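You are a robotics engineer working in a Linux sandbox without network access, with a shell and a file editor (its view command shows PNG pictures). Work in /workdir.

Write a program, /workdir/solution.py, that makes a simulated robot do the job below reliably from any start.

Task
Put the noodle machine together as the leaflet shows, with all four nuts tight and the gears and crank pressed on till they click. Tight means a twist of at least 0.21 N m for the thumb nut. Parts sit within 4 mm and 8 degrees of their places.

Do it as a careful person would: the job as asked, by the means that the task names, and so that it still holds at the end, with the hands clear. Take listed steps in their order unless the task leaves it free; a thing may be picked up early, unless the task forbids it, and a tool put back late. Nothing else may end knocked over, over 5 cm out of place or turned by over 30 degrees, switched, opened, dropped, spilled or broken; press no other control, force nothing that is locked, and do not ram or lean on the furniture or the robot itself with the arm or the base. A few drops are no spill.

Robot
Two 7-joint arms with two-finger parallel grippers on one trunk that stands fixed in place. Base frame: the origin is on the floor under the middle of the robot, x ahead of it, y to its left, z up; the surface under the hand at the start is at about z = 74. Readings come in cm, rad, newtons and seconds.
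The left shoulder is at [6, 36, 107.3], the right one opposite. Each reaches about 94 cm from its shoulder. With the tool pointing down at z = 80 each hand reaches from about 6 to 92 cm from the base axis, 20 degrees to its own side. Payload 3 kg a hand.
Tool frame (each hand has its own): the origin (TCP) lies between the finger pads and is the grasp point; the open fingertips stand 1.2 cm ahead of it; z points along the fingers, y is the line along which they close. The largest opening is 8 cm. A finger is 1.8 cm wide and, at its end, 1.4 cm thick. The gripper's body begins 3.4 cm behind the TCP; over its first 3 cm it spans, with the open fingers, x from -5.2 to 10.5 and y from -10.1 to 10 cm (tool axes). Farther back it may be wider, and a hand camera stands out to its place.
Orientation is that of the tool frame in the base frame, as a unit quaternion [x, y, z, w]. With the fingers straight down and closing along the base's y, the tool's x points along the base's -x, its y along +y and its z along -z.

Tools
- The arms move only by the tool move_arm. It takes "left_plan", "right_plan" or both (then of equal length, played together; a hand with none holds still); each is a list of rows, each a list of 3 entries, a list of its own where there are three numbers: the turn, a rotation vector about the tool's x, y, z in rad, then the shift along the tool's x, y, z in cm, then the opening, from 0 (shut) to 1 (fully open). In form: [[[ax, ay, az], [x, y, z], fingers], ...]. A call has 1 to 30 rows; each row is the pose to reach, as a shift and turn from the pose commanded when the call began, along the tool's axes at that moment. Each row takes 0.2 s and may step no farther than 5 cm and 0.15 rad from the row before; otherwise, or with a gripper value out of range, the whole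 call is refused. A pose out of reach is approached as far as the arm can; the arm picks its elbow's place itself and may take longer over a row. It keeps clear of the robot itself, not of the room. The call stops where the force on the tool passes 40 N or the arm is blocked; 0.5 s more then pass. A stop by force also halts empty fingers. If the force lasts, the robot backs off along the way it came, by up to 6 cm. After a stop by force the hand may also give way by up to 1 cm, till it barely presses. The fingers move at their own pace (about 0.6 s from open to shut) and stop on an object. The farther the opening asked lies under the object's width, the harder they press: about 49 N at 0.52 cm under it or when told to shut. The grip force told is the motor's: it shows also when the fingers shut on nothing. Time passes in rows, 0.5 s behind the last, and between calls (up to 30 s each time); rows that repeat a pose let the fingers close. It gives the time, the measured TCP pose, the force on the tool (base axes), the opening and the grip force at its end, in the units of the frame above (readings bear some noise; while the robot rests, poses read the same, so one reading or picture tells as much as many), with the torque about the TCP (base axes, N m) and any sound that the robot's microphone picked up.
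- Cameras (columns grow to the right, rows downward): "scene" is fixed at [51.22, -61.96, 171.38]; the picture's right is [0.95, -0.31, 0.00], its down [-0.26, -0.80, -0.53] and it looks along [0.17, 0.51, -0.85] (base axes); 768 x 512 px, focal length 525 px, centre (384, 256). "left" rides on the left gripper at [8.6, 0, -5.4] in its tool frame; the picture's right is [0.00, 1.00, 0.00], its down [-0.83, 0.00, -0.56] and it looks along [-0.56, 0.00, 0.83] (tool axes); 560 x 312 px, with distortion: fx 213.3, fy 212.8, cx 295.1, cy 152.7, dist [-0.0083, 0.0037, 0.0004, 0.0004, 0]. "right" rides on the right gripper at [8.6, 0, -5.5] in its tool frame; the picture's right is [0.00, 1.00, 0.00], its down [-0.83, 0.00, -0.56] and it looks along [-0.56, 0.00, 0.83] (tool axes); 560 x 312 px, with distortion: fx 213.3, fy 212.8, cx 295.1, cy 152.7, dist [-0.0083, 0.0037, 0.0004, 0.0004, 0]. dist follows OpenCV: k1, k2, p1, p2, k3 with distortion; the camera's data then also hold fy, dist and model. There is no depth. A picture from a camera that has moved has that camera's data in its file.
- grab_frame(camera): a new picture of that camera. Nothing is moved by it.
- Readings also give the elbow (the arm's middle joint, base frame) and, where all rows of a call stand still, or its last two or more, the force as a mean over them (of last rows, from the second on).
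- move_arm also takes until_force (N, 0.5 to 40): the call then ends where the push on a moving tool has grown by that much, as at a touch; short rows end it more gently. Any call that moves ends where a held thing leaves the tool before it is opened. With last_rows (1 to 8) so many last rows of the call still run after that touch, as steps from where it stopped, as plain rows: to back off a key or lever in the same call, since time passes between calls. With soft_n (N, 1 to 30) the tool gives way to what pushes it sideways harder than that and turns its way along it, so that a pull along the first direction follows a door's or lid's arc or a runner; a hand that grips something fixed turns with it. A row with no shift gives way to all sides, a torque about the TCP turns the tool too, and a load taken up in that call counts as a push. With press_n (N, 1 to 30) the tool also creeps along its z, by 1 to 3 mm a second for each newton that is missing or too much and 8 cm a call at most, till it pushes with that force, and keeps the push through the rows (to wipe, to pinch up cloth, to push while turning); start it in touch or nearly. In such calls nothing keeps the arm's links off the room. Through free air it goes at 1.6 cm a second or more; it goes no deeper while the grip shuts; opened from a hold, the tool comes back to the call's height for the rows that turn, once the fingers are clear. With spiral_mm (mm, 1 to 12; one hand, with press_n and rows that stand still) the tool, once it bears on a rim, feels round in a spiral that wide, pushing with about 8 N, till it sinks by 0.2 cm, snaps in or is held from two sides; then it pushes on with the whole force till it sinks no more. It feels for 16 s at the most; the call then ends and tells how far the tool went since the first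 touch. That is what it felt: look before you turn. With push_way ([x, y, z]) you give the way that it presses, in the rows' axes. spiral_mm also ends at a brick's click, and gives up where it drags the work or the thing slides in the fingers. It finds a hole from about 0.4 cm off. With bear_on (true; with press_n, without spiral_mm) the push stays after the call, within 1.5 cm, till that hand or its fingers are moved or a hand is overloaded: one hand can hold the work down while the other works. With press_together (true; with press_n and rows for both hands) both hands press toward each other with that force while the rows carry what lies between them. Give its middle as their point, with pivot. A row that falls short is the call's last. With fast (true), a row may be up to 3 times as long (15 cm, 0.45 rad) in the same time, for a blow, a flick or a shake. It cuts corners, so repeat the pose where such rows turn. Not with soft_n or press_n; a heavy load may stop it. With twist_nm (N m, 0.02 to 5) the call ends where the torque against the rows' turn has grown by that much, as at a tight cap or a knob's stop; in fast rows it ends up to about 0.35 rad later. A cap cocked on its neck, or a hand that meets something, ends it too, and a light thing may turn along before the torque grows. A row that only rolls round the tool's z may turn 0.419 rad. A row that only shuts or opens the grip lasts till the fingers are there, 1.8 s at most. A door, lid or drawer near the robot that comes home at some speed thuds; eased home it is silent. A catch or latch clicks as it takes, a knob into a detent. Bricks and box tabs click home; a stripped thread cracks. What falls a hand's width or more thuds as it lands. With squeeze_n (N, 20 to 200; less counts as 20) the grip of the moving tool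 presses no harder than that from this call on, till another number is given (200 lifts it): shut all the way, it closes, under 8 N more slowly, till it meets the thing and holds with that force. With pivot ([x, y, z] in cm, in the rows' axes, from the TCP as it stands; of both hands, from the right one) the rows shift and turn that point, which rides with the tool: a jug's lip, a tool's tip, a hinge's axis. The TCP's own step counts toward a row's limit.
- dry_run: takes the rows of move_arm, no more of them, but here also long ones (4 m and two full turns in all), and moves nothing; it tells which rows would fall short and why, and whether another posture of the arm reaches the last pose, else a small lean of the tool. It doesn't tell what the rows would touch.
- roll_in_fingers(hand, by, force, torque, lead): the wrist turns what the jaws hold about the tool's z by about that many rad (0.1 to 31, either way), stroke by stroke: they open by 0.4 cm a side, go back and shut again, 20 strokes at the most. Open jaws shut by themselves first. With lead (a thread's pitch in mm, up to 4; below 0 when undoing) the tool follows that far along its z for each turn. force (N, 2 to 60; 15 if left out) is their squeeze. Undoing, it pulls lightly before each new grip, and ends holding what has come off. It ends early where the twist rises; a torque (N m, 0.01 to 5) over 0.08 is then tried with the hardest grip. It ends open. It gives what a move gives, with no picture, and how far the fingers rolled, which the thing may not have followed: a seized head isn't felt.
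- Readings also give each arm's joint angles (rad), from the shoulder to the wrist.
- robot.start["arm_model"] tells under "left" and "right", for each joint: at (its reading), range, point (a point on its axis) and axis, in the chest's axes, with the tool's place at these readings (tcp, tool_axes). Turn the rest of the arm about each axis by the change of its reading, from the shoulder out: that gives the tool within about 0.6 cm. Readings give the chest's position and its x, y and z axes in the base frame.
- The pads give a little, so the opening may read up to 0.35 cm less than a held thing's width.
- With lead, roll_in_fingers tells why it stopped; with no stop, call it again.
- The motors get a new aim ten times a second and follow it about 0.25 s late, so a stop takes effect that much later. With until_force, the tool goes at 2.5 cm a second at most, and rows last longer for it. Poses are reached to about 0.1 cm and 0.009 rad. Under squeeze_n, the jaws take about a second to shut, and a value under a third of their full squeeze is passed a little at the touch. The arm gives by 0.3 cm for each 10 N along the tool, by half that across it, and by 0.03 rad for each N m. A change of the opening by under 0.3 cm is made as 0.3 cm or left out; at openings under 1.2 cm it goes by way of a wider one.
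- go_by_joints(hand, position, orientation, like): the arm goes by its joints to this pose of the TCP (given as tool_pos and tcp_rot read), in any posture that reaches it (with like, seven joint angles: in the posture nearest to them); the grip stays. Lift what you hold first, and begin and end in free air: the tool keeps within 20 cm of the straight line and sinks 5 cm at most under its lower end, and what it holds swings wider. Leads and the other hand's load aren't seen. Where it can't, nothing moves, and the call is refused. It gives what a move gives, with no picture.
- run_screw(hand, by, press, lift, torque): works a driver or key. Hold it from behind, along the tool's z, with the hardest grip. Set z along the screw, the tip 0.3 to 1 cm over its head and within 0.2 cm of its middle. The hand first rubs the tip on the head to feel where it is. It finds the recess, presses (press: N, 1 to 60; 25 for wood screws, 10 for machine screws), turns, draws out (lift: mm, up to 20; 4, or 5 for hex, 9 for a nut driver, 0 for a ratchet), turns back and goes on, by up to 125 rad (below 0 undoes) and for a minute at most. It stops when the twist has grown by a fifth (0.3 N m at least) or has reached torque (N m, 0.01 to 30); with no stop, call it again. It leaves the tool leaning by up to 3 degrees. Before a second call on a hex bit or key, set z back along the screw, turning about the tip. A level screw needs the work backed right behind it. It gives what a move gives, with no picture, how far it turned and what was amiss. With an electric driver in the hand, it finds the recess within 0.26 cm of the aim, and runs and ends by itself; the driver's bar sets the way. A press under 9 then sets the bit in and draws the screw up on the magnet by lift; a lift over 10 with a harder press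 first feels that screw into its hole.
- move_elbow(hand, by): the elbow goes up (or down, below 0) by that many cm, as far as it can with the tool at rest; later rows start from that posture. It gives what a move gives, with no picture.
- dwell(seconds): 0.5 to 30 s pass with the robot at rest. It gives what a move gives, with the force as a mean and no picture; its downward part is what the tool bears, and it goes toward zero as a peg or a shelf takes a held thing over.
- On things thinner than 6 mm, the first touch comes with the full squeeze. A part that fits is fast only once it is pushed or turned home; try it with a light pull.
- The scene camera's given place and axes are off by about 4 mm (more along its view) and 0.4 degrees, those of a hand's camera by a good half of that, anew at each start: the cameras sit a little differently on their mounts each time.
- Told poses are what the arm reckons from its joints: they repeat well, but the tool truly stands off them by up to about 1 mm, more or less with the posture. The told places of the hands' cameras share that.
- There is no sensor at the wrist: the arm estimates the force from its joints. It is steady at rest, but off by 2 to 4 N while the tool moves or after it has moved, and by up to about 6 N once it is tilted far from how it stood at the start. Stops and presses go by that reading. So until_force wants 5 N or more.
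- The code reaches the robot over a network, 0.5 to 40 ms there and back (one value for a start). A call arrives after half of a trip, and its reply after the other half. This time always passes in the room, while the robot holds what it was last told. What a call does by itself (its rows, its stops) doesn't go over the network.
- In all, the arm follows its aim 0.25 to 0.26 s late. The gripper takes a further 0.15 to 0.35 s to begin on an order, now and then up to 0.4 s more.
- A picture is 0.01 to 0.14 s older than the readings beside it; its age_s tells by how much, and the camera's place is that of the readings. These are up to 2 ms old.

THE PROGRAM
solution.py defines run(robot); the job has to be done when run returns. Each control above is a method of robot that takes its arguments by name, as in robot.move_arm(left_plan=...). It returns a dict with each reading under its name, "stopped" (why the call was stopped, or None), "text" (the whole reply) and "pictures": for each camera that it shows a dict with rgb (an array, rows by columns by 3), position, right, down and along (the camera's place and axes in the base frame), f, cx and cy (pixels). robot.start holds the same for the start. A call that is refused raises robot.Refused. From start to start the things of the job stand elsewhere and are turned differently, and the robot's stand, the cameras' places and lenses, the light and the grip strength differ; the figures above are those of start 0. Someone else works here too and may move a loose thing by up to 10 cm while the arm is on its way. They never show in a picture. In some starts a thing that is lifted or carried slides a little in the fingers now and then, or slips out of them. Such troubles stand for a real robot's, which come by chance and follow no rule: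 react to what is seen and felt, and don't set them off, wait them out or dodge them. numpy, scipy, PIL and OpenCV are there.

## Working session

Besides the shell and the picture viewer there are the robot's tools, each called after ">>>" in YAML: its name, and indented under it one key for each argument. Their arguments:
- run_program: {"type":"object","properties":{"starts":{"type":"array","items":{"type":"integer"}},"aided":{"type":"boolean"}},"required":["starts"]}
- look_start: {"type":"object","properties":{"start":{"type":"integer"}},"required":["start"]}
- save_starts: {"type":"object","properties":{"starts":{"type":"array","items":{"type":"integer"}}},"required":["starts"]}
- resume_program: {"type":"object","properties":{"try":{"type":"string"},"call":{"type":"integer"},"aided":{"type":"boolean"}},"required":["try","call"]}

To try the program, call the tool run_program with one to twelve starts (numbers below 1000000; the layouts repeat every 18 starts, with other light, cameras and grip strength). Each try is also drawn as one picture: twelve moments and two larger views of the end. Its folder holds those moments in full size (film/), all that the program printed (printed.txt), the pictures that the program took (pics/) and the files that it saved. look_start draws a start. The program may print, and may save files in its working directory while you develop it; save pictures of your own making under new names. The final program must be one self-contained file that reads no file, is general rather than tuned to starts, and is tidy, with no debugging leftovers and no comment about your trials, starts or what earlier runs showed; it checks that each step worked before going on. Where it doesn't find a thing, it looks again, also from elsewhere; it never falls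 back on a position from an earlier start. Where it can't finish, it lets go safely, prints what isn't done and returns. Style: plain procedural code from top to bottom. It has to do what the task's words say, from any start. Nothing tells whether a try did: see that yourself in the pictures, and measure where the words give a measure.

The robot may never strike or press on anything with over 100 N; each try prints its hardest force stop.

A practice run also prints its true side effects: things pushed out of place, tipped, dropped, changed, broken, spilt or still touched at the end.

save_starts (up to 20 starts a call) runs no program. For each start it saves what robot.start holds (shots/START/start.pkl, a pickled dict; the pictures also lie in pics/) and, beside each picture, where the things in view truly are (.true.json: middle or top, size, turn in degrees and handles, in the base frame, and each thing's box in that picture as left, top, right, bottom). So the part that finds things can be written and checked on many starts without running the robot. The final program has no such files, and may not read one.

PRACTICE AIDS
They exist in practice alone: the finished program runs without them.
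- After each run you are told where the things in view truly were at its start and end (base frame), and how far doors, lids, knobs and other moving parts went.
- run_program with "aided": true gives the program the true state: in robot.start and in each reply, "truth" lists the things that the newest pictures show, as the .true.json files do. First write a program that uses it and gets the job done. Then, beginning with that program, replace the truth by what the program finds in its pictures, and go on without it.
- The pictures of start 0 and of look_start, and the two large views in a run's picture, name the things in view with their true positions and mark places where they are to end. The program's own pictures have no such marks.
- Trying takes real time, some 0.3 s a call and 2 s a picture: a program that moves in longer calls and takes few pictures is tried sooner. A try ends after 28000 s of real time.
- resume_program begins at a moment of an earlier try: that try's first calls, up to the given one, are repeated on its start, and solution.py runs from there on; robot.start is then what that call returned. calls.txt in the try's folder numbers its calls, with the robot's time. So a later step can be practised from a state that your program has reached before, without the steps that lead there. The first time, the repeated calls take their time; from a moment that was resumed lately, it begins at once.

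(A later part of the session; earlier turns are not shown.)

```bash
cd /workdir/dev; cat src/50_moving* src/60_finding* src/70_job*
```

```text
# ------------------------------------------------------------------ moving

class Mishap(Exception):
    """Something has not worked out, so the step has to be tried anew."""


def call(name, **arguments):
    reply = getattr(STATE['robot'], name)(**arguments)
    STATE['readings'].update(reply)
    return reply


def reading(hand, name):
    return np.array(STATE['readings'][f'{hand}_{name}'])


def tool(hand):
    return pose(reading(hand, 'tool_pos'), Rotation.from_quat(reading(hand, 'tcp_rot')).as_matrix())


def look(hand):
    shot = call('grab_frame', camera=hand)['pictures'][hand]
    return make_picture(shot, reading(hand, 'tool_pos'), reading(hand, 'grip_width'), HANDS[hand]['lens'])


def play(hand, steps, **options):
    """One call of the arm, with poses given from where the tool stands."""
    rows = [[rotvec(T).tolist(), T[:3, 3].tolist(), HANDS[hand]['opening'] / 8] for T in steps]
    return call('move_arm', **{hand + '_plan': rows}, **options)


def set_fingers(hand, opening):
    HANDS[hand]['opening'] = float(np.clip(opening, 0, 8))
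    play(hand, [np.eye(4)] * 3, squeeze_n=60)


def follow(hand, path, **options):
    """Take the tool along poses. Returns why it did not get to the last one, or None."""
    for first in range(0, len(path), 20):
        stretch = path[first:first + 20]
        stopped = play(hand, [inverse(tool(hand)) @ T for T in stretch], **options)['stopped']
        off, turned = apart(tool(hand), stretch[-1])
        if stopped or off > 0.8 or turned > 2:
            return stopped or 'the arm fell short'
    return None


def between(hand, start, goal, step):
    """Poses on the straight way to a goal, turning the way round that the wrist can."""
    a, b = attitude(hand, start)[0], attitude(hand, goal)[0]
    count, path = int(max(apart(start, goal)[0] / step, np.linalg.norm(b - a) / 0.11)) + 1, []
    for share in np.arange(1, count) / count:
        tilt_x, tilt_y, yaw = a + share * (b - a)
        position = start[:3, 3] + share * (goal - start)[:3, 3]
        path.append(nudge(np.r_[position, tilt_x, tilt_y, 0]) @ spin('z', np.degrees(yaw)) @ DOWN)
    return path + [goal]


def within_reach(hand, T):
    for _ in range(100):
        if slack(hand, T) > 0.5:
            break
        T = pose(-0.1 * unit((T[:3, 3] - SHOULDERS[hand]) * (1, 1, 0))) @ T
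    return T


def move(hand, goal, step=1.5):
    """Go straight to a pose through free air."""
    stopped = follow(hand, between(hand, tool(hand), goal, step) + [goal] * 2)
    if stopped:
        raise Mishap(stopped)


def feel(hand, goal, force=8, step=0.4):
    """Go gently toward a pose until the hand touches something. Returns how far short it stays."""
    way = unit((goal - tool(hand))[:3, 3])
    follow(hand, between(hand, tool(hand), goal, step) + [goal] * 2, until_force=force)
    return (goal - tool(hand))[:3, 3] @ way


def push(hand, way, force, **options):
    """Press along a direction of the room. Returns the robot's reply."""
    return play(hand, [np.eye(4)] * 8, press_n=force, push_way=(way @ tool(hand)[:3, :3]).tolist(), **options)


def go(hand, goal, opening=None):
    """Rise, travel and sink to a pose, no higher than it takes to clear everything on the way."""
    if hand != STATE['hand']:
        park()
        STATE['hand'] = hand
    if opening is not None:
        HANDS[hand]['opening'] = opening
    start, load, points = tool(hand), STATE['load'], obstacles(None)
    solids = np.vstack([HAND, fingers(HANDS[hand]['opening']), fingers(reading(hand, 'grip_width'))])
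    if load:
        solids = np.vstack([solids, moved(load['held'], load['model']['solids'])])
    for height in table() + np.arange(7, 32, 1.5):
        up, over = [within_reach(hand, shift(z=max(0, height - T[2, 3])) @ T) for T in (start, goal)]
        if all(gap(solids, within_reach(hand, T), points) > 1.4 for T in [up] + between(hand, up, over, 1.5)):
            break
    path = between(hand, start, up, 2) + [up] + [within_reach(hand, T) for T in between(hand, up, over, 4)]
    stopped = follow(hand, path + [over] + between(hand, over, goal, 2) + [goal] * 2)
    if stopped:
        raise Mishap(stopped)


def park():
    """Take the hand at work out of the way."""
    hand = STATE['hand']
    go(hand, shift(50, 42 * np.sign(SHOULDERS[hand][1]), table() + 34) @ DOWN)


def viewpoint(hand, target, away, yaw, lean):
    """The pose of the tool from which its camera looks at a point."""
    turn = spin('z', yaw) @ spin('y', -lean) @ DOWN
    return pose(target) @ turn @ LENS @ shift(z=-away) @ inverse(CAMERAS[hand])


def look_from(hand, poses):
    pictures = []
    for T in poses:
        go(hand, within_reach(hand, T), opening=8)
        pictures.append(look(hand))
    return pictures


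# ------------------------------------------------------------------ finding the things

AREAS = {'right': (52, -58, 98, 0), 'left': (52, 5, 98, 50)}
SEEN = 0.45             # a part counts as seen where this share of its edges shows


def table_views(hand):
    y = 28 * np.sign(SHOULDERS[hand][1])
    return [shift(x, y, table() + height) @ spin('y', tilt) @ DOWN
            for x, height, tilt in ((66, 30, 15), (64, 18, 15), (78, 18, 5))]


def survey(hand):
    """Picture the table and the frame, and calibrate the hand's camera on the frame."""
    side, lens = np.sign(SHOULDERS[hand][1]), HANDS[hand]['lens']
    pictures = look_from(hand, table_views(hand))
    for x, y in ((66, 4), (60, 12), (72, -4)):
        views = pictures + look_from(hand, [shift(x, side * y, table() + 30) @ spin('y', 15) @ DOWN])
        lens['mount'] = CAMERAS[hand]
        lens['mount'] = find_mount(views)
        frame = guess_frame([views[0], views[-1]], STATE['frame'])
        middle = apply(frame, (-1.5, 0, 8))
        views += look_from(hand, [viewpoint(hand, middle + (0, 3, 0), away, side * yaw, lean) for away, yaw, lean in (
            (22, 0, 15), (21, 0, -30), (22, -90, -20), (24, -90, 15), (22, 70, -15))])
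        HANDS[hand]['frame'], merit = calibrate(views, frame)
        note(f'survey {hand} {merit:.2f}', HANDS[hand]['frame'])
        if merit > 0.5:
            return pictures
    raise Mishap('the frame is not to be found')


def spot(parts, pictures, area):
    """Give lost parts the best sightings in an area that no other part accounts for."""
    kinds, found = [part['kind'] for part in parts], []
    for kind in sorted(set(kinds)):
        found += sightings(kind, pictures, area, table(), blockers(None), kinds.count(kind))
    for merit, kind, T in sorted(found, key=lambda entry: -entry[0]):
        lost = [part for part in parts if part['kind'] == kind and part['T'] is None]
        if lost and merit > SEEN and not any(overlap(MODELS[kind], T, *other) for other in others(None)):
            lost[0]['T'] = T
            note(f'spotted {kind} {merit:.2f}', T)


def find_everything():
    """Find the frame and the parts. The table is known to be bare between the small parts."""
    pictures = {hand: survey(hand) for hand in ('right', 'left')}
    STATE['frame'] = HANDS['right']['frame']
    long_parts = [part for part in PARTS if lies_raised(part['kind'])]
    small_parts = [part for part in PARTS if not lies_raised(part['kind'])]
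    spot(long_parts, pictures['left'], AREAS['left'])
    spot(small_parts, pictures['right'], AREAS['right'])
    corners = [part['T'][:3, 3] for part in small_parts if part['T'] is not None]
    corners += list(apply(STATE['frame'], lattice((-11.5, 15), span(9.8), [0])))
    STATE['bare'] = cv2.convexHull(np.float32(corners)[:, :2].copy())


def search(part):
    """Look for a lost part: round where it was last, then all over the table."""
    hand, last = STATE['hand'], part.get('last')
    rounds = [(side, table_views(side), AREAS[side]) for side in sorted(AREAS, key=lambda side: side != hand)]
    if last is not None:
        views = [viewpoint(hand, (*last[:2, 3], table() + 2), away, yaw, -15)
                 for away, yaw in ((30, 0), (24, 40), (24, -40))]
        rounds.insert(0, (hand, views, (*(last[:2, 3] - 15), *(last[:2, 3] + 15))))
    for hand, views, area in rounds:
        spot([part], look_from(hand, views), area)
        if part['T'] is not None:
            return
    raise Mishap(f"a {part['kind']} is not to be found")


def lose(part, last, why):
    part.update(T=None, last=last)
    raise Mishap(why)


def look_closely(hand, part):
    """Measure a resting part once more, just before taking it. Returns how far it was off."""
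    picture, before = look(hand), part['T']
    T, merit = fit_about(part['model'], before, [picture], (1.2, 1.2, 0.1, 0.5, 0.5, 15), blockers(part), AROUND)
    note(f"close {part['kind']} {merit:.2f}", inverse(before) @ T, picture, T)
    if merit < SEEN:
        lose(part, before, 'it is not where it was')
    part['T'] = T
    return apart(before, T)[0]


SLIDES = [shift(x=x, z=z) @ spin('y', angle) for x, z, angle in (
    (0.6, 0, 0), (-0.6, 0, 0), (0, 0.5, 0), (0, 0, 7), (0, 0, -7), (0, 0, 16), (0, 0, -16))]


def measure_load(hand):
    """Measure how the held part sits in the fingers, where it may have slid or turned."""
    part, picture = STATE['load'], look(hand)
    T, merit = fit_about(part['model'], picture['tool'] @ part['held'], [picture],
                         (0.5, 0.05, 0.3, 0.7, 4, 0.7), blockers(part), SLIDES, picture['tool'])
    note(f"held {part['kind']} {merit:.2f}", inverse(picture['tool']) @ T @ inverse(part['held']), picture, T)
    if merit > 0.3:
        part['held'] = inverse(picture['tool']) @ T
    return picture


def is_seated(hand, part, seated):
    """Whether a picture shows the part in its seat."""
    picture = look(hand)
    T, merit = fit(part['model'], seated, [picture], (0.5, 0.5, 0.5, 4, 4, 4), blockers(part))
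    note(f"seat {part['kind']} {merit:.2f}", inverse(seated) @ T, picture, T)
    return True


# ------------------------------------------------------------------ handling the parts

def check_grip(hand):
    """Make sure that the fingers still hold their load."""
    part = STATE['load']
    if not -0.45 < reading(hand, 'grip_width') - part['width'] < 0.3:
        raise Mishap('it is not in the fingers as it should be')


def take(carry):
    """Look at the part from close by, take it and lift it. Returns the carry as it came about."""
    part = carry['part']
    for _ in range(4):
        go(carry['hand'], within_reach(carry['hand'], carry['take'] @ shift(z=-STANDOFF)),
           carry['grasp']['width'] + PLAY)
        off, before = look_closely(carry['hand'], part), carry
        carry = best_carry(part, where_it_lies(part, part['T']), carry['goal'], obstacles(part))
        if carry is None:
            raise Mishap('it cannot be taken as planned')
        if off < 0.8 and carry['hand'] == before['hand']:
            break
    hand, grasp, above = carry['hand'], carry['grasp'], carry['take'] @ shift(z=-STANDOFF)
    if grasp is not before['grasp'] or apart(above, tool(hand))[1] > 10:
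        go(hand, within_reach(hand, above), grasp['width'] + PLAY)
    if feel(hand, carry['take'] @ shift(z=-3.5)) > 0.3 or feel(hand, carry['take']) > 0.3:
        raise Mishap('the fingers met something on the way down')
    set_fingers(hand, 0)
    part.update(home=part['T'], T=None, held=inverse(grasp['tool']), width=grasp['width'])
    STATE['load'] = part
    note('gripped', inverse(carry['take']) @ tool(hand))
    check_grip(hand)
    move(hand, shift(z=3) @ tool(hand), 0.8)
    check_grip(hand)
    return carry


def let_go(hand, T, play):
    """Leave the load at a pose and draw the hand back."""
    part, STATE['load'] = STATE['load'], None
    part['T'] = T
    set_fingers(hand, part['width'] + play)
    move(hand, tool(hand) @ shift(z=-2.5), 0.8)
    move(hand, within_reach(hand, tool(hand) @ shift(z=2.5 - STANDOFF)))


def set_down(hand, T):
    """Stand the load on the table, or lay it back on its rest."""
    part = STATE['load']
    go(hand, within_reach(hand, shift(z=4) @ T @ inverse(part['held'])))
    check_grip(hand)
    measure_load(hand)
    move(hand, within_reach(hand, shift(z=1.5) @ T @ inverse(part['held'])))
    feel(hand, shift(z=-0.3) @ T @ inverse(part['held']), force=6, step=0.15)
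    let_go(hand, T, PLAY)


def drag_nearer(part):
    """Draw a strap that lies out of reach along its rest, with the shut fingertips on its top."""
    hand = min(SHOULDERS, key=lambda hand: np.linalg.norm(part['T'][:3, 3] - SHOULDERS[hand]))
    for looked in (False, True):
        out = part['T'][:3, 1] * np.sign(part['T'][:3, 1] @ (part['T'][:3, 3] - SHOULDERS[hand]))
        top = pose(apply(part['T'], (0, 0, 0.8)) - 0.2 * out) @ spin('z', np.degrees(np.arctan2(out[1], out[0])))
        touches = [top @ spin('y', -lean) @ spin('z', 180) @ DOWN @ shift(0.9, 0, -1.2) for lean in (40, 45, 50, 55)]
        touch = next((T for T in touches if slack(hand, T) > 0.5), touches[-1])
        if not looked:
            go(hand, within_reach(hand, shift(z=3) @ touch @ shift(z=-5)), 8)
            look_closely(hand, part)
    set_fingers(hand, 0)
    move(hand, shift(z=1.5) @ touch)
    feel(hand, shift(z=-0.3) @ touch, force=6, step=0.15)
    step = -out @ tool(hand)[:3, :3]
    play(hand, [pose(step * 0.45 * k) for k in range(1, 11)], press_n=7, push_way=(-UP @ tool(hand)[:3, :3]).tolist())
    part['T'] = pose(out * ((tool(hand) - touch)[:3, 3] @ out)) @ part['T']
    move(hand, shift(z=4) @ tool(hand))


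# How far over its seat a part stops when it is merely put on, and how much more it may be.
STOPS = {'roller': (0, 0.6), 'keeper': (0, 0.25), 'strap': (0, 0.25), 'nut': (0.68, 0.25),
         'gear': (0, 0.6), 'crank': (0, 0.6), 'chute': (0, 0.3)}


def insert(carry):
    """Feel the load into its seat. After a miss, measure it again and aim a little to the side."""
    hand, part, way = carry['hand'], carry['part'], carry['goal']['way']
    out, (stop, leeway) = unit(way), STOPS[part['kind'].split()[-1]]
    goal = HANDS[hand]['frame'] @ inverse(STATE['frame']) @ carry['leave'] @ inverse(carry['grasp']['tool'])
    across = np.array([unit(np.cross(out, axis)) for axis in ((1, 0, 0), np.cross(out, (1, 0, 0)))])
    go(hand, within_reach(hand, pose(way) @ goal @ inverse(part['held'])))
    for aside in ((0, 0), (0, 0), (0.12, 0), (-0.12, 0), (0, 0.12), (0, -0.12)):
        check_grip(hand)
        measure_load(hand)
        target = pose(stop * out + aside @ across) @ goal @ inverse(part['held'])
        move(hand, pose(way - (stop + 0.6) * out) @ target)
        beyond = 0 if 'roller' in part['kind'] else 0.25
        short = feel(hand, pose(-beyond * out) @ target, force=7, step=0.3) - beyond
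        check_grip(hand)
        note(f'short {short:.2f}', inverse(target) @ tool(hand))
        if short > leeway and 'roller' not in part['kind']:
            push(hand, -out, 10, spiral_mm=2)
            short = (tool(hand) - target)[:3, 3] @ out
            note(f'spiral {short:.2f}', inverse(target) @ tool(hand))
        if short < leeway:
            return goal
        move(hand, pose(way - (stop + short) * out) @ tool(hand), 0.5)
    raise Mishap('it does not go into its seat')


def press_home(hand, way):
    """Press a gear or the crank on until it clicks."""
    for force in (20, 30):
        if 'snap' in push(hand, -unit(way), force)['text']:
            return
    raise Mishap('it has not clicked')


def screw_down(hand):
    for _ in range(6):
        reply = call('roll_in_fingers', hand=hand, by=31, lead=1.0, torque=0.35, force=30)
        if reply['stopped']:
            break


def fit_part(carry):
    hand, part, seat = carry['hand'], carry['part'], carry['goal']
    goal = insert(carry)
    if part['kind'] == 'nut':
        screw_down(hand)
    elif 'gear' in part['kind'] or part['kind'] == 'crank':
        press_home(hand, seat['way'])
    seated = pose((seat['T'] - goal)[:3, 3] * UP) @ goal
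    let_go(hand, seated, RELEASE)
    part['fitted'] = is_seated(hand, part, seated)


def recover():
    """After a mishap: put back what is still held, and get the hand into free air."""
    hand, part = STATE['hand'], STATE['load']
    if part and reading(hand, 'grip_width') > part['width'] - 0.45:
        set_down(hand, part['home'])
    elif part:
        part['last'], STATE['load'] = tool(hand), None
        move(hand, within_reach(hand, tool(hand) @ shift(z=-4)))
    else:
        move(hand, within_reach(hand, tool(hand) @ shift(z=-4)))


def do_step(kind, local, way):
    """Fit one more part of a kind, by way of the table where it has to be. Tells if it worked."""
    parts = [part for part in PARTS if part['kind'] == kind and not part['fitted']]
    for _ in range(8):
        try:
            for part in parts:
                if part['T'] is None:
                    search(part)
            carry = plan(parts, seat_of(kind, local, way))
            if carry is None and kind == 'strap':
                drag_nearer(min(parts, key=lambda part: part['T'][0, 3]))
            elif carry is None:
                raise Mishap('there is no way to take it')
            elif 'way' in carry['goal']:
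                note(f"plan {kind} {carry['hand']} {carry['cost']:.1f}", carry['take'])
                fit_part(take(carry))
                if carry['part']['fitted']:
                    return True
            else:
                note(f"relay {kind} {carry['hand']} {carry['cost']:.1f}", carry['leave'])
                carry = take(carry)
                set_down(carry['hand'], carry['leave'] @ inverse(carry['grasp']['tool']))
        except Mishap as mishap:
            print(f'{kind}: {mishap}')
            recover()
    return False


def begin(robot):
    STATE.update(robot=robot, readings=dict(robot.start), frame=shift(70, 0, 74), hand='left', load=None)
    HANDS.update({hand: dict(lens=dict(mount=CAMERAS[hand]), opening=8) for hand in SHOULDERS})
    PARTS[:] = [dict(kind=kind, model=MODELS[kind], T=None, fitted=False) for kind, _, _ in STEPS]


def run(robot):
    begin(robot)
    find_everything()
    for step in STEPS:
        if not do_step(*step):
            break
    park()
```

```bash
cd /workdir/dev; cat hook.py u1.py u2.py pv.py ot.py t17.py t14.py; ls ../runs; df -h /workdir | tail -1; du -sh ../runs
```

```text
# ---- development hook: logging, saved pictures and states (not part of the final program)
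import sys, pickle, time, traceback, os
np.set_printoptions(precision=2, suppress=True, linewidth=200)
LOG = dict(n=0, pics=0, file=open('log.txt', 'w'))
def log(*a): print(*a, file=LOG['file'], flush=True)
def six(T): return np.r_[T[:3, 3], np.degrees(rotvec(T))]
def slim(p): return {k: p[k] for k in ('tool', 'lens', 'opening', 'dist', 'focal', 'centre')} | dict(image=np.clip(p['image'], 0, 255).astype(np.uint8))
def bare(part): return {k: v for k, v in part.items() if k != 'model'}
def note(text, T=None, picture=None, fitted=None):
    tag = ''
    if picture is not None:
        LOG['pics'] += 1; tag = f"p{LOG['pics']}"; os.makedirs('dev', exist_ok=True)
        pickle.dump(dict(text=text, picture=slim(picture), T=fitted, parts=[bare(p) for p in PARTS], frame=STATE['frame'], hand=STATE['hand'],
                         frames={h: HANDS[h].get('frame') for h in HANDS}, truth=STATE['readings'].get('truth')), open(f"dev/{LOG['pics']:03d}.pkl", 'wb'))
    log(f"[{LOG['n']} {STATE['readings']['clock']:.0f}s]", text, '' if T is None else six(T), 'w', reading(STATE['hand'], 'grip_width'), tag)
def extra(r):
    return ' | '.join(l for l in r['text'].split('\n') if l and not l.startswith(('stops so far', 'hardest press', 'clock', 'left_', 'right_', 'chest', 'left joints allow', 'right joints allow', 'picture')))
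_call = call
LIMIT = dict(real=4200, start=time.time())
def call(name, **kw):
    if time.time() - LIMIT['start'] > LIMIT['real']: log('WATCHDOG'); os._exit(0)
    LOG['n'] += 1; r = _call(name, **kw); e = extra(r) if name != 'grab_frame' else ''; h = STATE['hand']
    if e and 'as much as was asked' not in e or 'heard' in e: log(f"   [{LOG['n']}]", name, reading(h, 'tool_pos'), reading(h, 'ft_force'), reading(h, 'grip_width'), e[:260])
    return r
_print = print
def print(*a, **k):
    _print(*a, **k)
    if 'file' not in k: _print('PRINT', *a, file=LOG['file'], flush=True)
def save_state(tag):
    pickle.dump(dict(n=LOG['n'], state={k: v for k, v in STATE.items() if k not in ('robot', 'readings', 'load')}, hands=HANDS, parts=[bare(p) for p in PARTS]), open(f'state_{tag}.pkl', 'wb'))
    log(f"== state {tag} at call {LOG['n']} cpu {time.process_time():.0f}")
def load_state(robot, path):
    path = path.replace("..", "/workdir/runs")
    begin(robot); s = pickle.load(open(path, 'rb')); STATE.update(s['state']); HANDS.update(s['hands']); LOG['n'] = s['n']
    PARTS[:] = [dict(p, model=MODELS[p['kind']]) for p in s['parts']]
_do_step = do_step
def do_step(*step):
    save_state(sum(p['fitted'] for p in PARTS)); return _do_step(*step)
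import signal
def _alarm(*a):
    log('WATCHDOG alarm'); traceback.print_stack(file=LOG['file']); LOG['file'].flush(); os._exit(0)
signal.signal(signal.SIGALRM, _alarm)
def limit(seconds):
    LIMIT.update(real=seconds, start=time.time()); signal.alarm(int(seconds) + 60)
limit(4200)
STEPS_ALL=STEPS
def run(robot):
    begin(robot);find_everything()
    for step in STEPS[:10]:
        if not do_step(*step): break
    save_state('end')
def off(hand): return attitude(hand,tool(hand))[1]
def stroke(hand,a,dz,per=.4,hold=2,**kw):
    n=int(abs(a)/per)+1
    st=[nudge(np.r_[0,0,dz*k/n,0,0,a*k/n]) for k in range(1,n+1)]
    return play(hand,st+st[-1:]*hold,**kw)
def status(hand,tag,Q,see=True):
    t=None;M=tool(hand)
    if see:
        call('grab_frame',camera=hand);near=lambda n:min((t for t in STATE['readings']['truth'] if n in t['name']),key=lambda t:np.hypot(*(np.array(t['centre'])-Q[:3,3])[:2]));t=near('nut');s=near('strap')
    log(tag,(M[:3,3]-Q[:3,3]),'off',round(off(hand),2),'F',reading(hand,'ft_force'),'Mz',reading(hand,'moment')[2],'w',reading(hand,'grip_width'),t and (t['centre'][2],t['yaw'],s['centre'][2]),STATE['readings']['clock'])
COUNT=[0];QS=[]
def rewind(hand,to=2.4):
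    set_fingers(hand,3.6);stroke(hand,off(hand)-to,0);set_fingers(hand,0)
def roll(hand,Q,by,torque):
    r=call('roll_in_fingers',hand=hand,by=by,lead=1.0,torque=torque,force=30);status(hand,'roll',Q);return r
def probe(hand,Q,n,a):
    rewind(hand,0.5);status(hand,'regrip',Q)
    for k in range(n):
        stroke(hand,a,0,per=.021,hold=3);status(hand,'tight',Q)
def screw_down(hand):
    COUNT[0]+=1;Q=tool(hand);QS.append(Q)
    if COUNT[0]==1:
        for k in range(8):
            rewind(hand,2.25);stroke(hand,4.5,4.5/62.8,twist_nm=.25);status(hand,'fwd',Q,False)
        rewind(hand,0);status(hand,'end',Q)
    else:
        for k in range(4):
            if roll(hand,Q,31,.3)['stopped']: break
        probe(hand,Q,5,.04)
def run(robot):
    limit(1000)
    load_state(robot,'../021_start3/state_end.pkl');hand='right'
    for step in STEPS[12:14]:
        if not do_step(*step): return
    Q=QS[0];go(hand,shift(z=3)@Q,3.8);move(hand,shift(z=-.57)@Q);set_fingers(hand,0);status(hand,'A again',Q)
    for k in range(4):
        rewind(hand,1.4);r=stroke(hand,2.7,2.7/62.8,per=.1,twist_nm=.3);status(hand,'fwd',Q)
        if r['stopped']: break
    probe(hand,Q,22,.06)
    set_fingers(hand,3.8);move(hand,shift(z=5)@tool(hand))
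"""pv.py RUN idxlist [ncols] [crop] : show the hook's saved pictures with the fitted model"""
from ot import *
import sys,glob
def get(run,i):
    d=pickle.load(open(f'/workdir/runs/{run}/dev/{i:03d}.pkl','rb'));d['picture']['image']=d['picture']['image'].astype(np.float32)
    d['kind']=next((k for k in MODELS if k in d['text']),None);return d
def restore(d):
    STATE.update(frame=d['frame'],hand=d['hand']);PARTS[:]=[dict(p,model=MODELS[p['kind']]) for p in d['parts']]
def show(d,label='',crop=True,s=2,T=None,size=(420,300)):
    im=canvas(d['picture'],s);T=d['T'] if T is None else T
    if T is not None:
        overlay(im,d['picture'],MODELS[d['kind']],T,s=s)
        if crop:
            c=(project(d['picture'],apply(inverse(camera(d['picture'])),[T[:3,3]]))[0][0]*s).astype(int)
            x=np.clip(c[0]-size[0]//2,0,im.shape[1]-size[0]);y=np.clip(c[1]-size[1]//2,0,im.shape[0]-size[1]);im=im[y:y+size[1],x:x+size[0]].copy()
    return vw.lab(im,f"{label} {d['text']}")
if __name__=='__main__':
    crop=len(sys.argv)<5
    vw.tile([show(get(sys.argv[1],i),i,crop,2 if crop else 1) for i in eval(sys.argv[2])],int(sys.argv[3]))
"""offline helpers"""
from sol import *
import vw,pickle,json,time
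np.set_printoptions(precision=2,suppress=True,linewidth=200)
PA=pickle.load(open('/workdir/dev/Pall_tool.pkl','rb'))
def old_mount(s,h): return CAMERAS[h]@nudge(np.array([PA[f's{s}{h[0]}{k}'] for k in('tx','ty','tz','rx','ry','rz')])*[1,1,1,.01,.01,.01])
def old_frame(s): return shift(PA[f's{s}X'],PA[f's{s}Y'],74)@spin('z',PA[f's{s}A'])
LENSES={}
def pic_of(c,s=0,lens=None):
    h=c['cam'];pos=c['tool'][0] if 'tool' in c else c['tools'][h][:3,3]
    if lens is None:
        if (s,h) not in LENSES:
            LENSES[s,h]=dict(mount=old_mount(s,h),told=CAMERAS[h]);pic_of(vw.survey(s)[0 if h=='right' else 9],s)
        lens=LENSES[s,h]
    return make_picture(c,pos,c['widths'][h] if 'widths' in c else 8,lens)
def six(T): return np.r_[T[:3,3],np.degrees(rotvec(T))]
def yaw(T): return np.degrees(np.arctan2(T[1,0],T[0,0]))
def canvas(p,s=2): return cv2.resize((np.clip(p['image'][...,::-1]/255,0,1)**.8*255).astype(np.uint8),None,fx=s,fy=s,interpolation=cv2.INTER_CUBIC)
def overlay(im,p,model,T,blockers=(),s=2,label=None):
    m=match(p,model,T,2,blockers)
    uv,_=project(p,apply(inverse(camera(p)),m[:,:3]))
    for u,r in zip(uv,m): cv2.circle(im,tuple(((u+.5)*s-.5).round().astype(int)),1,(0,0,255) if r[7]<.3 else (0,255,0) if abs(r[6])<.8 else (255,0,255),-1)
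    if label and len(uv): cv2.putText(im,label,tuple((uv.min(0)*s).astype(int)),0,.4,(0,255,255),1)
    return uv
from ot import *
import sys,sol
LAY={**pickle.load(open('lay0.pkl','rb')),**pickle.load(open('lay1.pkl','rb'))}
def lean(T): return round(np.degrees(np.arccos(np.clip(-T[2,2],-1,1))))
for s in eval(sys.argv[1]):
    STATE.update(frame=old_frame(s),hand='left');PARTS[:]=[dict(kind=k,model=MODELS[k],T=T if 'roller' not in k else pose(T[:3,3])@spin('z',yaw(T))@LYING,fitted=False) for q,k,T in LAY[s]]
    pts=np.vstack([p['T'][:2,3] for p in PARTS if 'roller' not in p['kind'] and p['kind']!='strap']+[apply(STATE['frame'],[(x,y,0) for x in(-11.5,15) for y in(-9.8,9.8)])[:,:2]])
    STATE['bare']=cv2.convexHull(pts.astype(np.float32));out=[];t0=time.time()
    for kind,T,way in STEPS:
        for it in range(3):
            t=time.time();seat=seat_of(kind,T,way);parts=[p for p in PARTS if p['kind']==kind and not p['fitted']]
            if kind=='strap':
                if len(parts)==1: parts[0]['T']=near
                else: parts=[min(parts,key=lambda p:p['T'][0,3])];near=parts[0]['T']
            b=plan(parts,seat)
            if b is None: out.append(f'{kind}: NONE at {[p["T"][:2,3] for p in parts]}');parts[0].update(T=seat['T'],fitted=True);break
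            i=[j for j,g in enumerate(b['part']['model']['grasps']) if g is b['grasp']][0];c,P=b['goal'][b['hand'],i];STATE['hand']=b['hand']
            G=b['grasp']['tool'];d=(P@inverse(G))[2,3]-b['goal']['T'][2,3]
            out.append(f"{kind[:6]}{'>' if 'spare' in b['goal'] else ''} {b['hand'][0]} {b['cost']:.1f} L{lean(b['take'])}/{lean(P)}"+(f' d{d:.2f} o{G[2,3]:.1f}' if 'roller' in kind else '')+(f" {b['part']['T'][:2,3].round()}{b['goal']['T'][:2,3].round()}" if 'spare' in b['goal'] else '')+(f' {time.time()-t:.0f}s' if time.time()-t>3 else ''))
            b['part']['T']=b['goal']['T']
            if 'spare' not in b['goal']: b['part']['fitted']=True;break
    print(s,round(time.time()-t0),'; '.join(out),flush=True)
from ot import *
import sys,collections
COUNT=collections.Counter(k for k,_,_ in STEPS)
out={}
for s in eval(sys.argv[1]):
    sv=vw.survey(s);th=json.load(open(f'../shots/{s}/pics/000_scene.true.json'))['things'];F=old_frame(s);t=time.time()
    bl=[moved(F,FRAME['solids'])];res=[];P=[[pic_of(sv[i],s) for i in ids] for ids in((0,1,2),(9,10,11))]
    for kind,m in MODELS.items():
        left='roller' in kind or kind=='strap'
        res+=sightings(kind,P[left],(52,5,98,50) if left else (52,-58,98,0),74,bl,COUNT[kind])
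    got=[]
    for q,k,T in sorted(res,key=lambda r:-r[0]):
        if sum(g[1]==k for g in got)<COUNT[k] and not any(overlap(MODELS[k],T,MODELS[g[1]],g[2]) for g in got): got.append((q,k,T))
    out[s]=got;err=[]
    for q,k,T in got:
        c=apply(T,(MODELS[k]['skin'].min(0)+MODELS[k]['skin'].max(0))/2);m=[np.abs(c-x['centre']).max() for x in th if k in x['name']]
        if m and k!='small gear': err.append(min(m))
    print(s,len(got),round(time.time()-t,1),'maxerr',np.max(err).round(2),[(k,round(float(q),2)) for q,k,T in got[-3:]])
pickle.dump(out,open(sys.argv[2],'wb'))
002_start1
003_start0
004_start0
005_start0
006_start0
006_start1
006_start2
006_start3
006_start4
006_start5
006_start6
006_start7
006_start8
007_start10
007_start11
007_start12
007_start13
007_start14
007_start15
007_start16
007_start17
007_start9
008_start0
009_start0
010_start0
011_start0
012_start0
013_start0
013_start18
013_start36
013_start54
014_start0
015_start0
016_start0
017_start0
018_start0
019_start0
020_start0
021_start0
021_start10
021_start3
022_start3
023_start3
024_start3
025_start3
/dev/vda        252G  2.4G   79G   3% /
972M	../runs
```

```bash
cd /workdir/runs; for s in 0 3 10; do ls -la --time-style=full-iso 021_start$s | head -30; done | grep -E "log.txt|state_0|state_end|calls|printed|^total"; echo; cat 021_start3/log.txt | cut -c1-200 | head -130
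```

```text
total 1792
-rw-r--r--  1 agent agent    5106 1970-01-01 00:00:00.000000000 +0000 calls.txt
-rw-r--r--  1 agent agent    7392 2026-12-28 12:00:29.284803447 +0000 log.txt
-rw-r--r--  1 agent agent     406 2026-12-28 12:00:27.962544145 +0000 printed.txt
-rw-r--r--  1 agent agent    4712 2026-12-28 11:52:08.346823382 +0000 state_0.pkl
-rw-r--r--  1 agent agent    7084 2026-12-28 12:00:29.284803447 +0000 state_end.pkl
total 1788
-rw-r--r--  1 agent agent    4248 1970-01-01 00:00:00.000000000 +0000 calls.txt
-rw-r--r--  1 agent agent    7212 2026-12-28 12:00:21.849294868 +0000 log.txt
-rw-r--r--  1 agent agent       0 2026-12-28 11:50:22.482303101 +0000 printed.txt
-rw-r--r--  1 agent agent    4712 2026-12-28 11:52:07.773995696 +0000 state_0.pkl
-rw-r--r--  1 agent agent    8104 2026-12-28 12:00:21.849294868 +0000 state_end.pkl
total 1860
-rw-r--r--  1 agent agent    9188 1970-01-01 00:00:00.000000000 +0000 calls.txt
-rw-r--r--  1 agent agent   14427 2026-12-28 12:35:26.350534417 +0000 log.txt
-rw-r--r--  1 agent agent     321 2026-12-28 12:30:28.422606197 +0000 printed.txt
-rw-r--r--  1 agent agent    4712 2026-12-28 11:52:17.806867164 +0000 state_0.pkl
-rw-r--r--  1 agent agent    8272 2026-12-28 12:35:26.350534417 +0000 state_end.pkl

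[21 37s] survey right 0.80 [69.58 -2.9  74.01  0.03 -0.03  0.07] w 8.0 
[42 78s] survey left 0.66 [69.58 -3.02 73.96  0.01  0.01 -0.05] w 8.0 
[42 78s] spotted strap 0.79 [ 88.44  17.24  75.08   0.19   0.91 102.51] w 8.0 
[42 78s] spotted strap 0.79 [ 92.95  18.26  75.09  -0.06   0.35 102.64] w 8.0 
[42 78s] spotted grooved roller 0.77 [ 58.74  29.15  76.51  90.19 -11.4  -11.23] w 8.0 
[42 78s] spotted smooth roller 0.68 [ 71.92  25.8   76.95  89.73 -11.37 -11.31] w 8.0 
[42 78s] spotted grooved roller 0.67 [ 65.38  27.49  76.52  89.79 -11.36 -11.29] w 8.0 
[42 78s] spotted drive roller 0.58 [ 78.47  24.11  76.96  90.14 -11.09 -10.96] w 8.0 
[42 78s] spotted short keeper 0.86 [ 61.18 -29.98  74.01  -0.01  -0.    18.83] w 8.0 
[42 78s] spotted crank 0.85 [  66.85  -48.32   74.01   -0.01   -0.   -127.32] w 8.0 
[42 78s] spotted long keeper 0.83 [ 57.5  -22.36  74.01  -0.01  -0.     6.19] w 8.0 
[42 78s] spotted small gear 0.82 [ 81.12 -17.28  74.01  -0.01   0.    -0.04] w 8.0 
[42 78s] spotted red gear 0.82 [ 82.86 -45.94  74.01   0.     0.     0.15] w 8.0 
[42 78s] spotted short keeper 0.81 [ 58.89 -17.    74.01  -0.    -0.     5.08] w 8.0 
[42 78s] spotted chute 0.81 [ 90.9  -21.43  74.01   0.    -0.01  11.01] w 8.0 
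[42 78s] spotted nut 0.80 [ 65.52 -20.18  74.01   0.    -0.    -0.04] w 8.0 
[42 78s] spotted small gear 0.77 [ 73.53 -17.16  74.01  -0.01   0.    -0.04] w 8.0 
[42 78s] spotted long keeper 0.76 [ 60.21 -36.59  74.01  -0.     0.01 161.59] w 8.0 
[42 78s] spotted nut 0.75 [ 75.2  -24.93  74.01   0.    -0.    -0.09] w 8.0 
[42 78s] spotted nut 0.74 [ 70.35 -43.02  74.01  -0.01  -0.    -0.13] w 8.0 
[42 78s] spotted nut 0.74 [ 69.63 -37.32  74.01  -0.    -0.    -0.16] w 8.0 
[42 78s] spotted black gear 0.73 [ 82.56 -37.78  74.01   0.     0.01   0.04] w 8.0 
== state 0 at call 42 cpu 30
[42 78s] plan drive roller left 0.1 [  78.47   24.1    77.36 -141.55 -110.55   -0.79] w 8.0 
[45 110s] close drive roller 0.59 [ 0.03  0.04  0.01 -0.09 -0.43  0.  ] w 5.41 p1
[48 118s] gripped [-0.01 -0.03  0.    0.25  0.08  0.1 ] w 4.35 
[51 124s] held drive roller 0.69 [ 0.02  0.    0.03 -0.   -0.27 -0.15] w 4.35 p2
[53 130s] short 0.01 [ 0.01  0.04 -0.    0.01  0.28 -0.08] w 4.35 
[57 134s] seat drive roller 0.62 [ 0.   -0.01 -0.01  0.31 -0.44  0.  ] w 4.83 p3
== state 1 at call 57 cpu 31
[57 134s] plan smooth roller left 2.0 [  71.92   25.8    77.35 -142.14 -110.19   -0.32] w 4.83 
[59 140s] close smooth roller 0.72 [-0.02  0.01  0.05  0.08 -0.02  0.  ] w 5.34 p4
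[62 148s] gripped [-0.   -0.   -0.01 -0.12  0.01  0.18] w 4.35 
[65 154s] held smooth roller 0.68 [ 0.02 -0.    0.01  0.   -0.07 -0.2 ] w 4.35 p5
[67 159s] short -0.03 [-0.01  0.01  0.04  0.17 -0.2  -0.05] w 4.35 
[71 164s] seat smooth roller 0.70 [ 0.01 -0.    0.02  0.4   0.06 -0.  ] w 4.83 p6
== state 2 at call 71 cpu 34
[71 164s] plan grooved roller left 2.1 [  65.37   27.49   76.92 -142.1  -110.18   -0.39] w 4.83 
[73 172s] close grooved roller 0.64 [-0.06  0.04  0.05 -0.06 -0.01  0.  ] w 4.53 p7
[76 180s] gripped [-0.01  0.    0.07 -0.25  0.27  0.36] w 3.52 
[79 186s] held grooved roller 0.59 [-0.01 -0.01 -0.08  0.01 -0.2  -0.31] w 3.52 p8
[81 192s] short -0.01 [-0.04 -0.03 -0.01 -0.18  0.25  0.51] w 3.52 
[85 197s] seat grooved roller 0.59 [ 0.02  0.01 -0.01  1.03 -0.14  0.  ] w 4.03 p9
== state 3 at call 85 cpu 39
[85 197s] plan grooved roller left 3.1 [  58.99   30.12   76.93 -141.88 -110.07   -0.9 ] w 4.03 
[87 205s] close grooved roller 0.65 [-0.04  0.04  0.04 -0.19 -0.1   0.  ] w 4.53 p10
[90 212s] gripped [-0.04  0.02 -0.01  0.1   0.12  0.05] w 3.52 
[94 220s] held grooved roller 0.58 [ 0.08 -0.   -0.04  0.   -0.45 -0.02] w 3.52 p11
[96 225s] short -0.03 [-0.06 -0.03  0.01  0.09  0.26 -0.11] w 3.52 
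[100 230s] seat grooved roller 0.62 [ 0.05 -0.13 -0.06 -0.27 -0.15  0.  ] w 4.03 p12
== state 4 at call 100 cpu 44
[100 230s] plan short keeper right 0.5 [ 61.18 -29.98  77.26 -29.44 177.57  -0.02] w 4.03 
[104 240s] close short keeper 0.76 [ 0.   -0.   -0.   -0.01 -0.    0.2 ] w 3.06 p13
[107 247s] gripped [-0.03 -0.02  0.05  0.02 -0.22  0.27] w 2.07 
[111 255s] held short keeper 0.74 [ 0.09 -0.01 -0.05  0.03  0.26 -0.05] w 2.07 p14
[113 259s] short -0.02 [-0.02 -0.04  0.02  0.18  0.06 -0.1 ] w 2.07 
[117 264s] seat short keeper 0.76 [-0.06 -0.02  0.15  0.14  0.52 -0.51] w 2.58 p15
== state 5 at call 117 cpu 45
[117 264s] plan long keeper right 0.3 [ 60.21 -36.59  77.26  28.79 177.68  -0.01] w 2.58 
[119 268s] close long keeper 0.70 [ 0.04 -0.04  0.02  0.    0.02  0.28] w 3.08 p16
[122 275s] gripped [ 0.    0.03 -0.09  0.25  0.22 -0.18] w 2.07 
[126 283s] held long keeper 0.65 [ 0.01 -0.01  0.07  0.08  0.13 -0.05] w 2.07 p17
[128 288s] short 0.05 [-0.02 -0.   -0.05 -0.23  0.27  0.13] w 2.07 
[132 292s] seat long keeper 0.90 [-0.02  0.02  0.08 -0.18 -0.1  -0.17] w 2.58 p18
== state 6 at call 132 cpu 46
[132 292s] plan short keeper right 2.1 [  57.5   -17.12   77.42 -176.23   -7.82  -31.08] w 2.58 
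[135 303s] close short keeper 0.83 [ 0.01 -0.03 -0.   -0.   -0.01 -0.25] w 3.06 p19
[138 311s] gripped [-0.    0.02  0.    0.32 -0.17 -0.  ] w 2.09 
[143 324s] held short keeper 0.67 [-0.04 -0.    0.05 -0.02  0.67 -0.01] w 2.09 p20
[145 328s] short -0.04 [-0.05 -0.02  0.03  0.28  0.15 -0.24] w 2.09 
[149 333s] seat short keeper 0.84 [ 0.01 -0.   -0.02 -0.03  0.11  0.03] w 2.6 p21
== state 7 at call 149 cpu 49
[149 333s] plan long keeper right 0.3 [ 57.5  -22.36  77.26  -9.72 179.74  -0.02] w 2.6 
[151 336s] close long keeper 0.78 [ 0.04 -0.03  0.01  0.01 -0.05  0.07] w 2.99 p22
[154 343s] gripped [ 0.01  0.01  0.04  0.25 -0.28 -0.39] w 2.07 
[157 349s] held long keeper 0.74 [ 0.09 -0.    0.07 -0.07  0.31  0.04] w 2.07 p23
[159 354s] short 0.04 [-0.01  0.04 -0.04 -0.03  0.22 -0.24] w 2.07 
[163 359s] seat long keeper 0.88 [-0.03  0.04  0.08  0.24 -0.29  0.32] w 2.58 p24
== state 8 at call 163 cpu 50
[163 359s] plan strap left 1.0 [ 88.01  17.84  76.33 103.98 129.75  21.69] w 2.58 
[166 368s] close strap 0.54 [-0.01  0.06 -0.   -0.03  0.02  0.12] w 2.83 p25
[169 376s] gripped [ 0.05  0.03 -0.08 -0.1   0.26  0.15] w 1.86 
[173 384s] held strap 0.79 [ 0.08 -0.    0.03  0.    0.5  -0.17] w 1.86 p26
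[175 386s] short 2.06 [ 0.01  0.04 -2.07  0.02  0.03 -0.23] w 1.86 
   [176] move_arm [ 68.92 -10.51  87.26] [-1.9 -0.7 -1.7] 1.79 the left tool went since the first touch: [-0.03, -0.01, -1.26] | stopped in row 8 (left hand): it sank and bears again, or is held from 
[176 392s] spiral 0.12 [ 0.06 -0.   -0.13 -0.79  0.6  -0.22] w 1.79 
[180 397s] seat strap 0.84 [-0.   -0.1  -0.1   0.06 -0.61  0.11] w 2.3 p27
== state 9 at call 180 cpu 51
[183 436s] close strap 0.77 [ 0.03  0.11  0.   -0.05 -0.02  0.22] w 8.0 p28
[188 446s] plan strap left 0.6 [ 88.21  17.9   76.35 103.44 129.81  22.51] w 0.0 
[191 451s] close strap 0.63 [-0.14 -0.16 -0.03 -0.06  0.01  4.55] w 2.81 p29
[195 461s] gripped [-0.05  0.03  0.02 -0.17 -0.04 -0.07] w 1.86 
[199 469s] held strap 0.80 [-0.04  0.01  0.05 -0.04  0.27 -0.08] w 1.84 p30
[201 473s] short 0.17 [-0.04 -0.03 -0.16 -0.01 -0.23  0.21] w 1.75 
[205 478s] seat strap 0.90 [ 0.16 -0.07 -0.17 -0.03 -0.14 -0.28] w 2.35 p31
== state end at call 205 cpu 87
```

```bash
cd /workdir/runs; cat 025_start3/log.txt | cut -c1-330 | grep -v "^fwd" | head -70; grep -h "roll" 025_start3/calls.txt | head; ls 021_start10/pics | head -8; cat 021_start10/pics/001_right.json 2>/dev/null | head -c 700
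```

```text
== state 10 at call 205 cpu 1
[205 478s] plan nut right 0.3 [ 65.52 -20.18  75.71 -89.94 155.92   0.  ] w 2.35 
[208 486s] close nut 0.75 [-0.02  0.01 -0.    0.01 -0.    0.  ] w 3.77 p1
[211 494s] gripped [-0.05  0.01 -0.03 -0.39 -0.21  0.06] w 2.71 
[214 499s] held nut 0.72 [-0.16  0.    0.1   0.01 -0.41 -0.  ] w 2.71 p2
[216 502s] short -0.08 [-0.1  -0.    0.08  0.01 -0.36  0.06] w 2.71 
end [ 0.02  0.02 -0.52] off 0.01 F [ 1.6  0.1 -0.6] Mz 0.11 w 2.71 (87.6, -29.0, 86.3) 592.5
[256 597s] seat nut 0.80 [-0.02  0.03  0.07  0.15 -1.09  0.  ] w 3.31 p3
== state 11 at call 256 cpu 3
[256 597s] plan nut right 0.0 [ 69.63 -37.32  75.71 -68.64 166.4   -0.01] w 3.31 
[258 601s] close nut 0.73 [-0.01 -0.02 -0.    0.01 -0.01  0.01] w 3.82 p4
[261 608s] gripped [ 0.08  0.06  0.05 -0.32 -0.12 -0.18] w 2.67 
[264 615s] held nut 0.77 [-0.25  0.    0.01  0.03 -0.57 -0.  ] w 2.67 p5
[266 618s] short -0.06 [-0.09  0.    0.06 -0.11 -0.19  0.02] w 2.67 
   [267] roll_in_fingers [ 60.23 -10.47  88.55] [-2.   1.9 -2.1] 4.19 fingers rolled: 18.85 | strokes: 7
roll [ 0.    0.1  -0.43] off -3.07 F [-2.   1.9 -2.1] Mz -0.06 w 4.19 (87.8, -61.0, 86.3) 684.4
   [269] roll_in_fingers [ 60.25 -10.4   88.19] [-1.2 -0.4  0.1] 4.19 fingers rolled: 15.708 | strokes: 6
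roll [ 0.02  0.17 -0.79] off -3.09 F [-1.2 -0.4  0.1] Mz 0.03 w 4.19 (87.6, 118.0, 86.3) 748.8
   [271] roll_in_fingers [ 60.25 -10.44  88.09] [-1.1  0.8  0.6] 4.19 fingers rolled: 3.211 | strokes: 4 | stopped: the twist at the wrist rose to the torque asked for
roll [ 0.02  0.13 -0.89] off -0.18 F [-1.1  0.8  0.6] Mz -0.05 w 4.19 (87.5, -73.0, 86.3) 783.8
regrip [ 0.02  0.14 -0.89] off 0.5 F [-2.9  0.6  1.3] Mz 0.04 w 2.69 (87.5, -73.0, 86.3) 788.0
tight [ 0.02  0.14 -0.89] off 0.46 F [-0.1  1.7 -1.5] Mz -0.07 w 2.67 (87.5, -73.0, 86.3) 789.5
tight [ 0.03  0.13 -0.9 ] off 0.42 F [-3.   0.2  0.9] Mz 0.19 w 2.67 (87.5, -73.0, 86.3) 791.0
tight [ 0.02  0.13 -0.9 ] off 0.39 F [-1.2  1.3 -0.6] Mz 0.32 w 2.67 (87.5, -73.0, 86.3) 792.6
tight [ 0.02  0.15 -0.9 ] off 0.35 F [ 0.9  2.3 -0.2] Mz 0.33 w 2.67 (87.5, -74.0, 86.3) 794.1
tight [ 0.02  0.15 -0.9 ] off 0.31 F [-1.8 -0.3 -0.2] Mz 0.44 w 2.67 (87.5, -75.0, 86.3) 795.6
[290 801s] seat nut 0.75 [ 0.05  0.05 -0.01  0.82 -0.81  0.  ] w 3.27 p6
A again [-0.03 -0.03 -0.56] off -0.07 F [ 0.6  1.9 -1.5] Mz 0.06 w 2.71 (87.6, -29.0, 86.3) 806.6
   [298] move_arm [ 78.86 -10.48  88.51] [ 1.3  0.6 -0.7] 2.65 stopped in row 10 (right hand): the torque grew by the amount asked; the commanded pose is now the measured one
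regrip [ 0.   -0.04 -0.55] off 0.5 F [ 0.5  0.6 -1.4] Mz 0.08 w 2.65 (87.6, -72.0, 86.3) 819.0
tight [-0.01 -0.04 -0.55] off 0.45 F [-0.4  0.9 -2.5] Mz 0.06 w 2.65 (87.5, -74.0, 86.3) 820.7
tight [-0.01 -0.04 -0.56] off 0.39 F [-1.6  0.1 -2. ] Mz 0.09 w 2.65 (87.5, -77.0, 86.3) 822.4
tight [-0.01 -0.03 -0.56] off 0.33 F [-0.8  0.8 -2. ] Mz 0.02 w 2.65 (87.5, -80.0, 86.3) 824.2
tight [-0.01 -0.03 -0.57] off 0.27 F [ 0.8 -0.5 -0.8] Mz 0.05 w 2.65 (87.5, -83.0, 86.3) 825.9
tight [-0.02 -0.03 -0.57] off 0.21 F [ 1.2  1.3 -1.7] Mz 0.07 w 2.65 (87.5, -86.0, 86.3) 827.6
tight [-0.02 -0.03 -0.57] off 0.15 F [-0.3  3.  -1.9] Mz 0.2 w 2.65 (87.5, -89.0, 86.3) 829.4
tight [-0.02 -0.02 -0.58] off 0.09 F [-2.6  3.3 -0.4] Mz 0.31 w 2.67 (87.5, -90.0, 86.3) 831.1
tight [-0.01  0.01 -0.58] off 0.03 F [-1.7  0.6 -0.8] Mz 0.32 w 2.69 (87.5, -90.0, 86.3) 832.9
tight [-0.01  0.   -0.58] off -0.03 F [-2.2  0.6 -0.2] Mz 0.16 w 2.71 (87.5, -91.0, 86.3) 834.6
tight [-0.02  0.   -0.58] off -0.09 F [-2.4  2.3 -2.8] Mz 0.01 w 2.71 (87.5, -91.0, 86.3) 836.3
tight [-0.01  0.01 -0.59] off -0.16 F [-3.   1.   1.5] Mz 0.17 w 2.69 (87.5, -91.0, 86.3) 838.0
tight [-0.02  0.   -0.59] off -0.22 F [-5.   0.9  1.2] Mz 0.07 w 2.69 (87.5, -91.0, 86.3) 839.8
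tight [-0.02  0.   -0.59] off -0.28 F [-2.  -0.5  1. ] Mz -0.13 w 2.67 (87.5, -91.0, 86.3) 841.5
tight [-0.01  0.01 -0.59] off -0.34 F [-0.3  0.4  0.4] Mz 0.04 w 2.65 (87.5, -91.0, 86.3) 843.2
tight [-0.01  0.02 -0.59] off -0.39 F [-1.8 -0.7  0.1] Mz 0.35 w 2.65 (87.5, -92.0, 86.3) 845.0
tight [-0.01  0.01 -0.59] off -0.45 F [-1.1  0.  -0.9] Mz 0.43 w 2.67 (87.5, -92.0, 86.3) 846.7
tight [ 0.    0.02 -0.59] off -0.51 F [-1.  -0.3 -0.3] Mz 0.28 w 2.69 (87.5, -93.0, 86.3) 848.5
tight [ 0.01  0.02 -0.6 ] off -0.58 F [-0.7  0.4  0.3] Mz 0.26 w 2.69 (87.5, -93.0, 86.3) 850.2
tight [ 0.03  0.03 -0.62] off -0.64 F [-0.8  0.1 -0.7] Mz 0.17 w 2.71 (87.5, -93.0, 86.3) 851.9
tight [ 0.01  0.02 -0.62] off -0.7 F [ 1.2  1.2 -1.8] Mz 0.04 w 2.71 (87.5, -93.0, 86.3) 853.7
tight [ 0.02  0.02 -0.62] off -0.76 F [ 1.   0.3 -1.1] Mz -0.01 w 2.69 (87.5, -94.0, 86.3) 855.4
tight [ 0.03  0.02 -0.62] off -0.82 F [-1.5  0.7 -1. ] Mz 0.02 w 2.67 (87.5, -94.0, 86.3) 857.1
267 684.4 s roll_in_fingers
269 748.8 s roll_in_fingers
271 783.8 s roll_in_fingers
000_left.json
000_left.png
000_right.json
000_right.png
000_scene.json
000_scene.png
004_right.json
004_right.png
```

```bash
cd /workdir/dev; grep -rh "heard" ../runs/0*/printed.txt ../runs/0*/log.txt 2>/dev/null | cut -c1-260 | sort | uniq -c | sort -rn | head -12; cat ../runs/021_start10/log.txt | grep -v "^==" | cut -c1-220 | sed -n '20,200p' | grep -E "PRINT|^   |spotted" | head -50
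```

```text
      1 roll 0.3 [-0.15 -0.1   1.46] yaw 4.8 F [-0.1, 0.0, -0.4] Mz 0.01 w 4.16 ([68.3, -25.8, 74.8], -107.0, 0) heard: thud | fingers rolled: 20.42 | strokes: 7
      1 [66] press30 r [ 75.85 -15.7   81.46] err [-0.04  0.17  0.02] [-0.06  0.06 -0.06] F [-11.7, -29.3, 5.8] M [-0.02, -0.06, 0.08] w 2.12 48.8 t 323.7 heard: snap | hardest press of base, trunk or arm so far: 35 N
      1 [49] press30 r [ 71.25 -13.3   81.52] err [-0.02  0.09  0.03] [-0.   -0.11  0.11] F [-13.1, -30.2, 5.2] M [0.13, -0.15, 0.17] w 2.0 49.0 t 305.2 heard: snap
      1 [18] press20 r [ 75.83 -13.47  81.47] err [-0.05  0.09  0.02] [-0.06  0.06 -0.06] F [-5.0, -19.5, 3.2] M [-0.16, -0.07, 0.01] w 2.03 49.2 t 255.7 heard: snap
      1    [363] move_arm [82.13 23.42 91.53] [ 0.9 -1.7  0.2] 0.0 heard: thud | stopped in row 13 (left hand): the held thing left the tool; the commanded pose is now the measured one
[43 80s] spotted red gear 0.69 [ 70.87 -40.62  73.92   0.     0.     0.21] w 8.0 
[43 80s] spotted short keeper 0.68 [ 59.5   -6.48  73.92  -0.    -0.02 171.73] w 8.0 
[43 80s] spotted black gear 0.65 [ 74.25 -27.79  73.92  -0.01  -0.     0.04] w 8.0 
PRINT grooved roller: it does not go into its seat
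PRINT grooved roller: it does not go into its seat
PRINT grooved roller: it does not go into its seat
PRINT grooved roller: it does not go into its seat
   [305] move_arm [72.15 14.36 85.34] [ 0.2 -1.8  2.5] 2.1 the left tool went since the first touch: [-0.05, 0.02, -2.37] | stopped in row 8 (left hand): it sank and bears again, or is held from two sides; the commanded 
   [351] move_arm [73.56 -0.59 85.27] [-0.1 -1.4  1.9] 2.1 the right tool went since the first touch: [-0.05, -0.02, -2.39] | stopped in row 8 (right hand): it sank and bears again, or is held from two sides; the command
   [363] move_arm [82.13 23.42 91.53] [ 0.9 -1.7  0.2] 0.0 heard: thud | stopped in row 13 (left hand): the held thing left the tool; the commanded pose is now the measured one
PRINT strap: stopped in row 13 (left hand): the held thing left the tool; the commanded pose is now the measured one
[370 778s] spotted strap 0.73 [87.51 28.74 73.97 -1.75 -1.76 92.46] w 8.0 
PRINT strap: it is not where it was
[395 918s] spotted strap 0.67 [83.07 28.33 74.01 -2.21 -2.36 89.76] w 8.0 
   [431] move_arm [69.23 14.3  86.85] [ 0.4 -1.   1.4] 1.76 the left tool went since the first touch: [0.07, -0.01, -1.73] | stopped in row 8 (left hand): it sank and bears again, or is held from two sides; the commanded
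```

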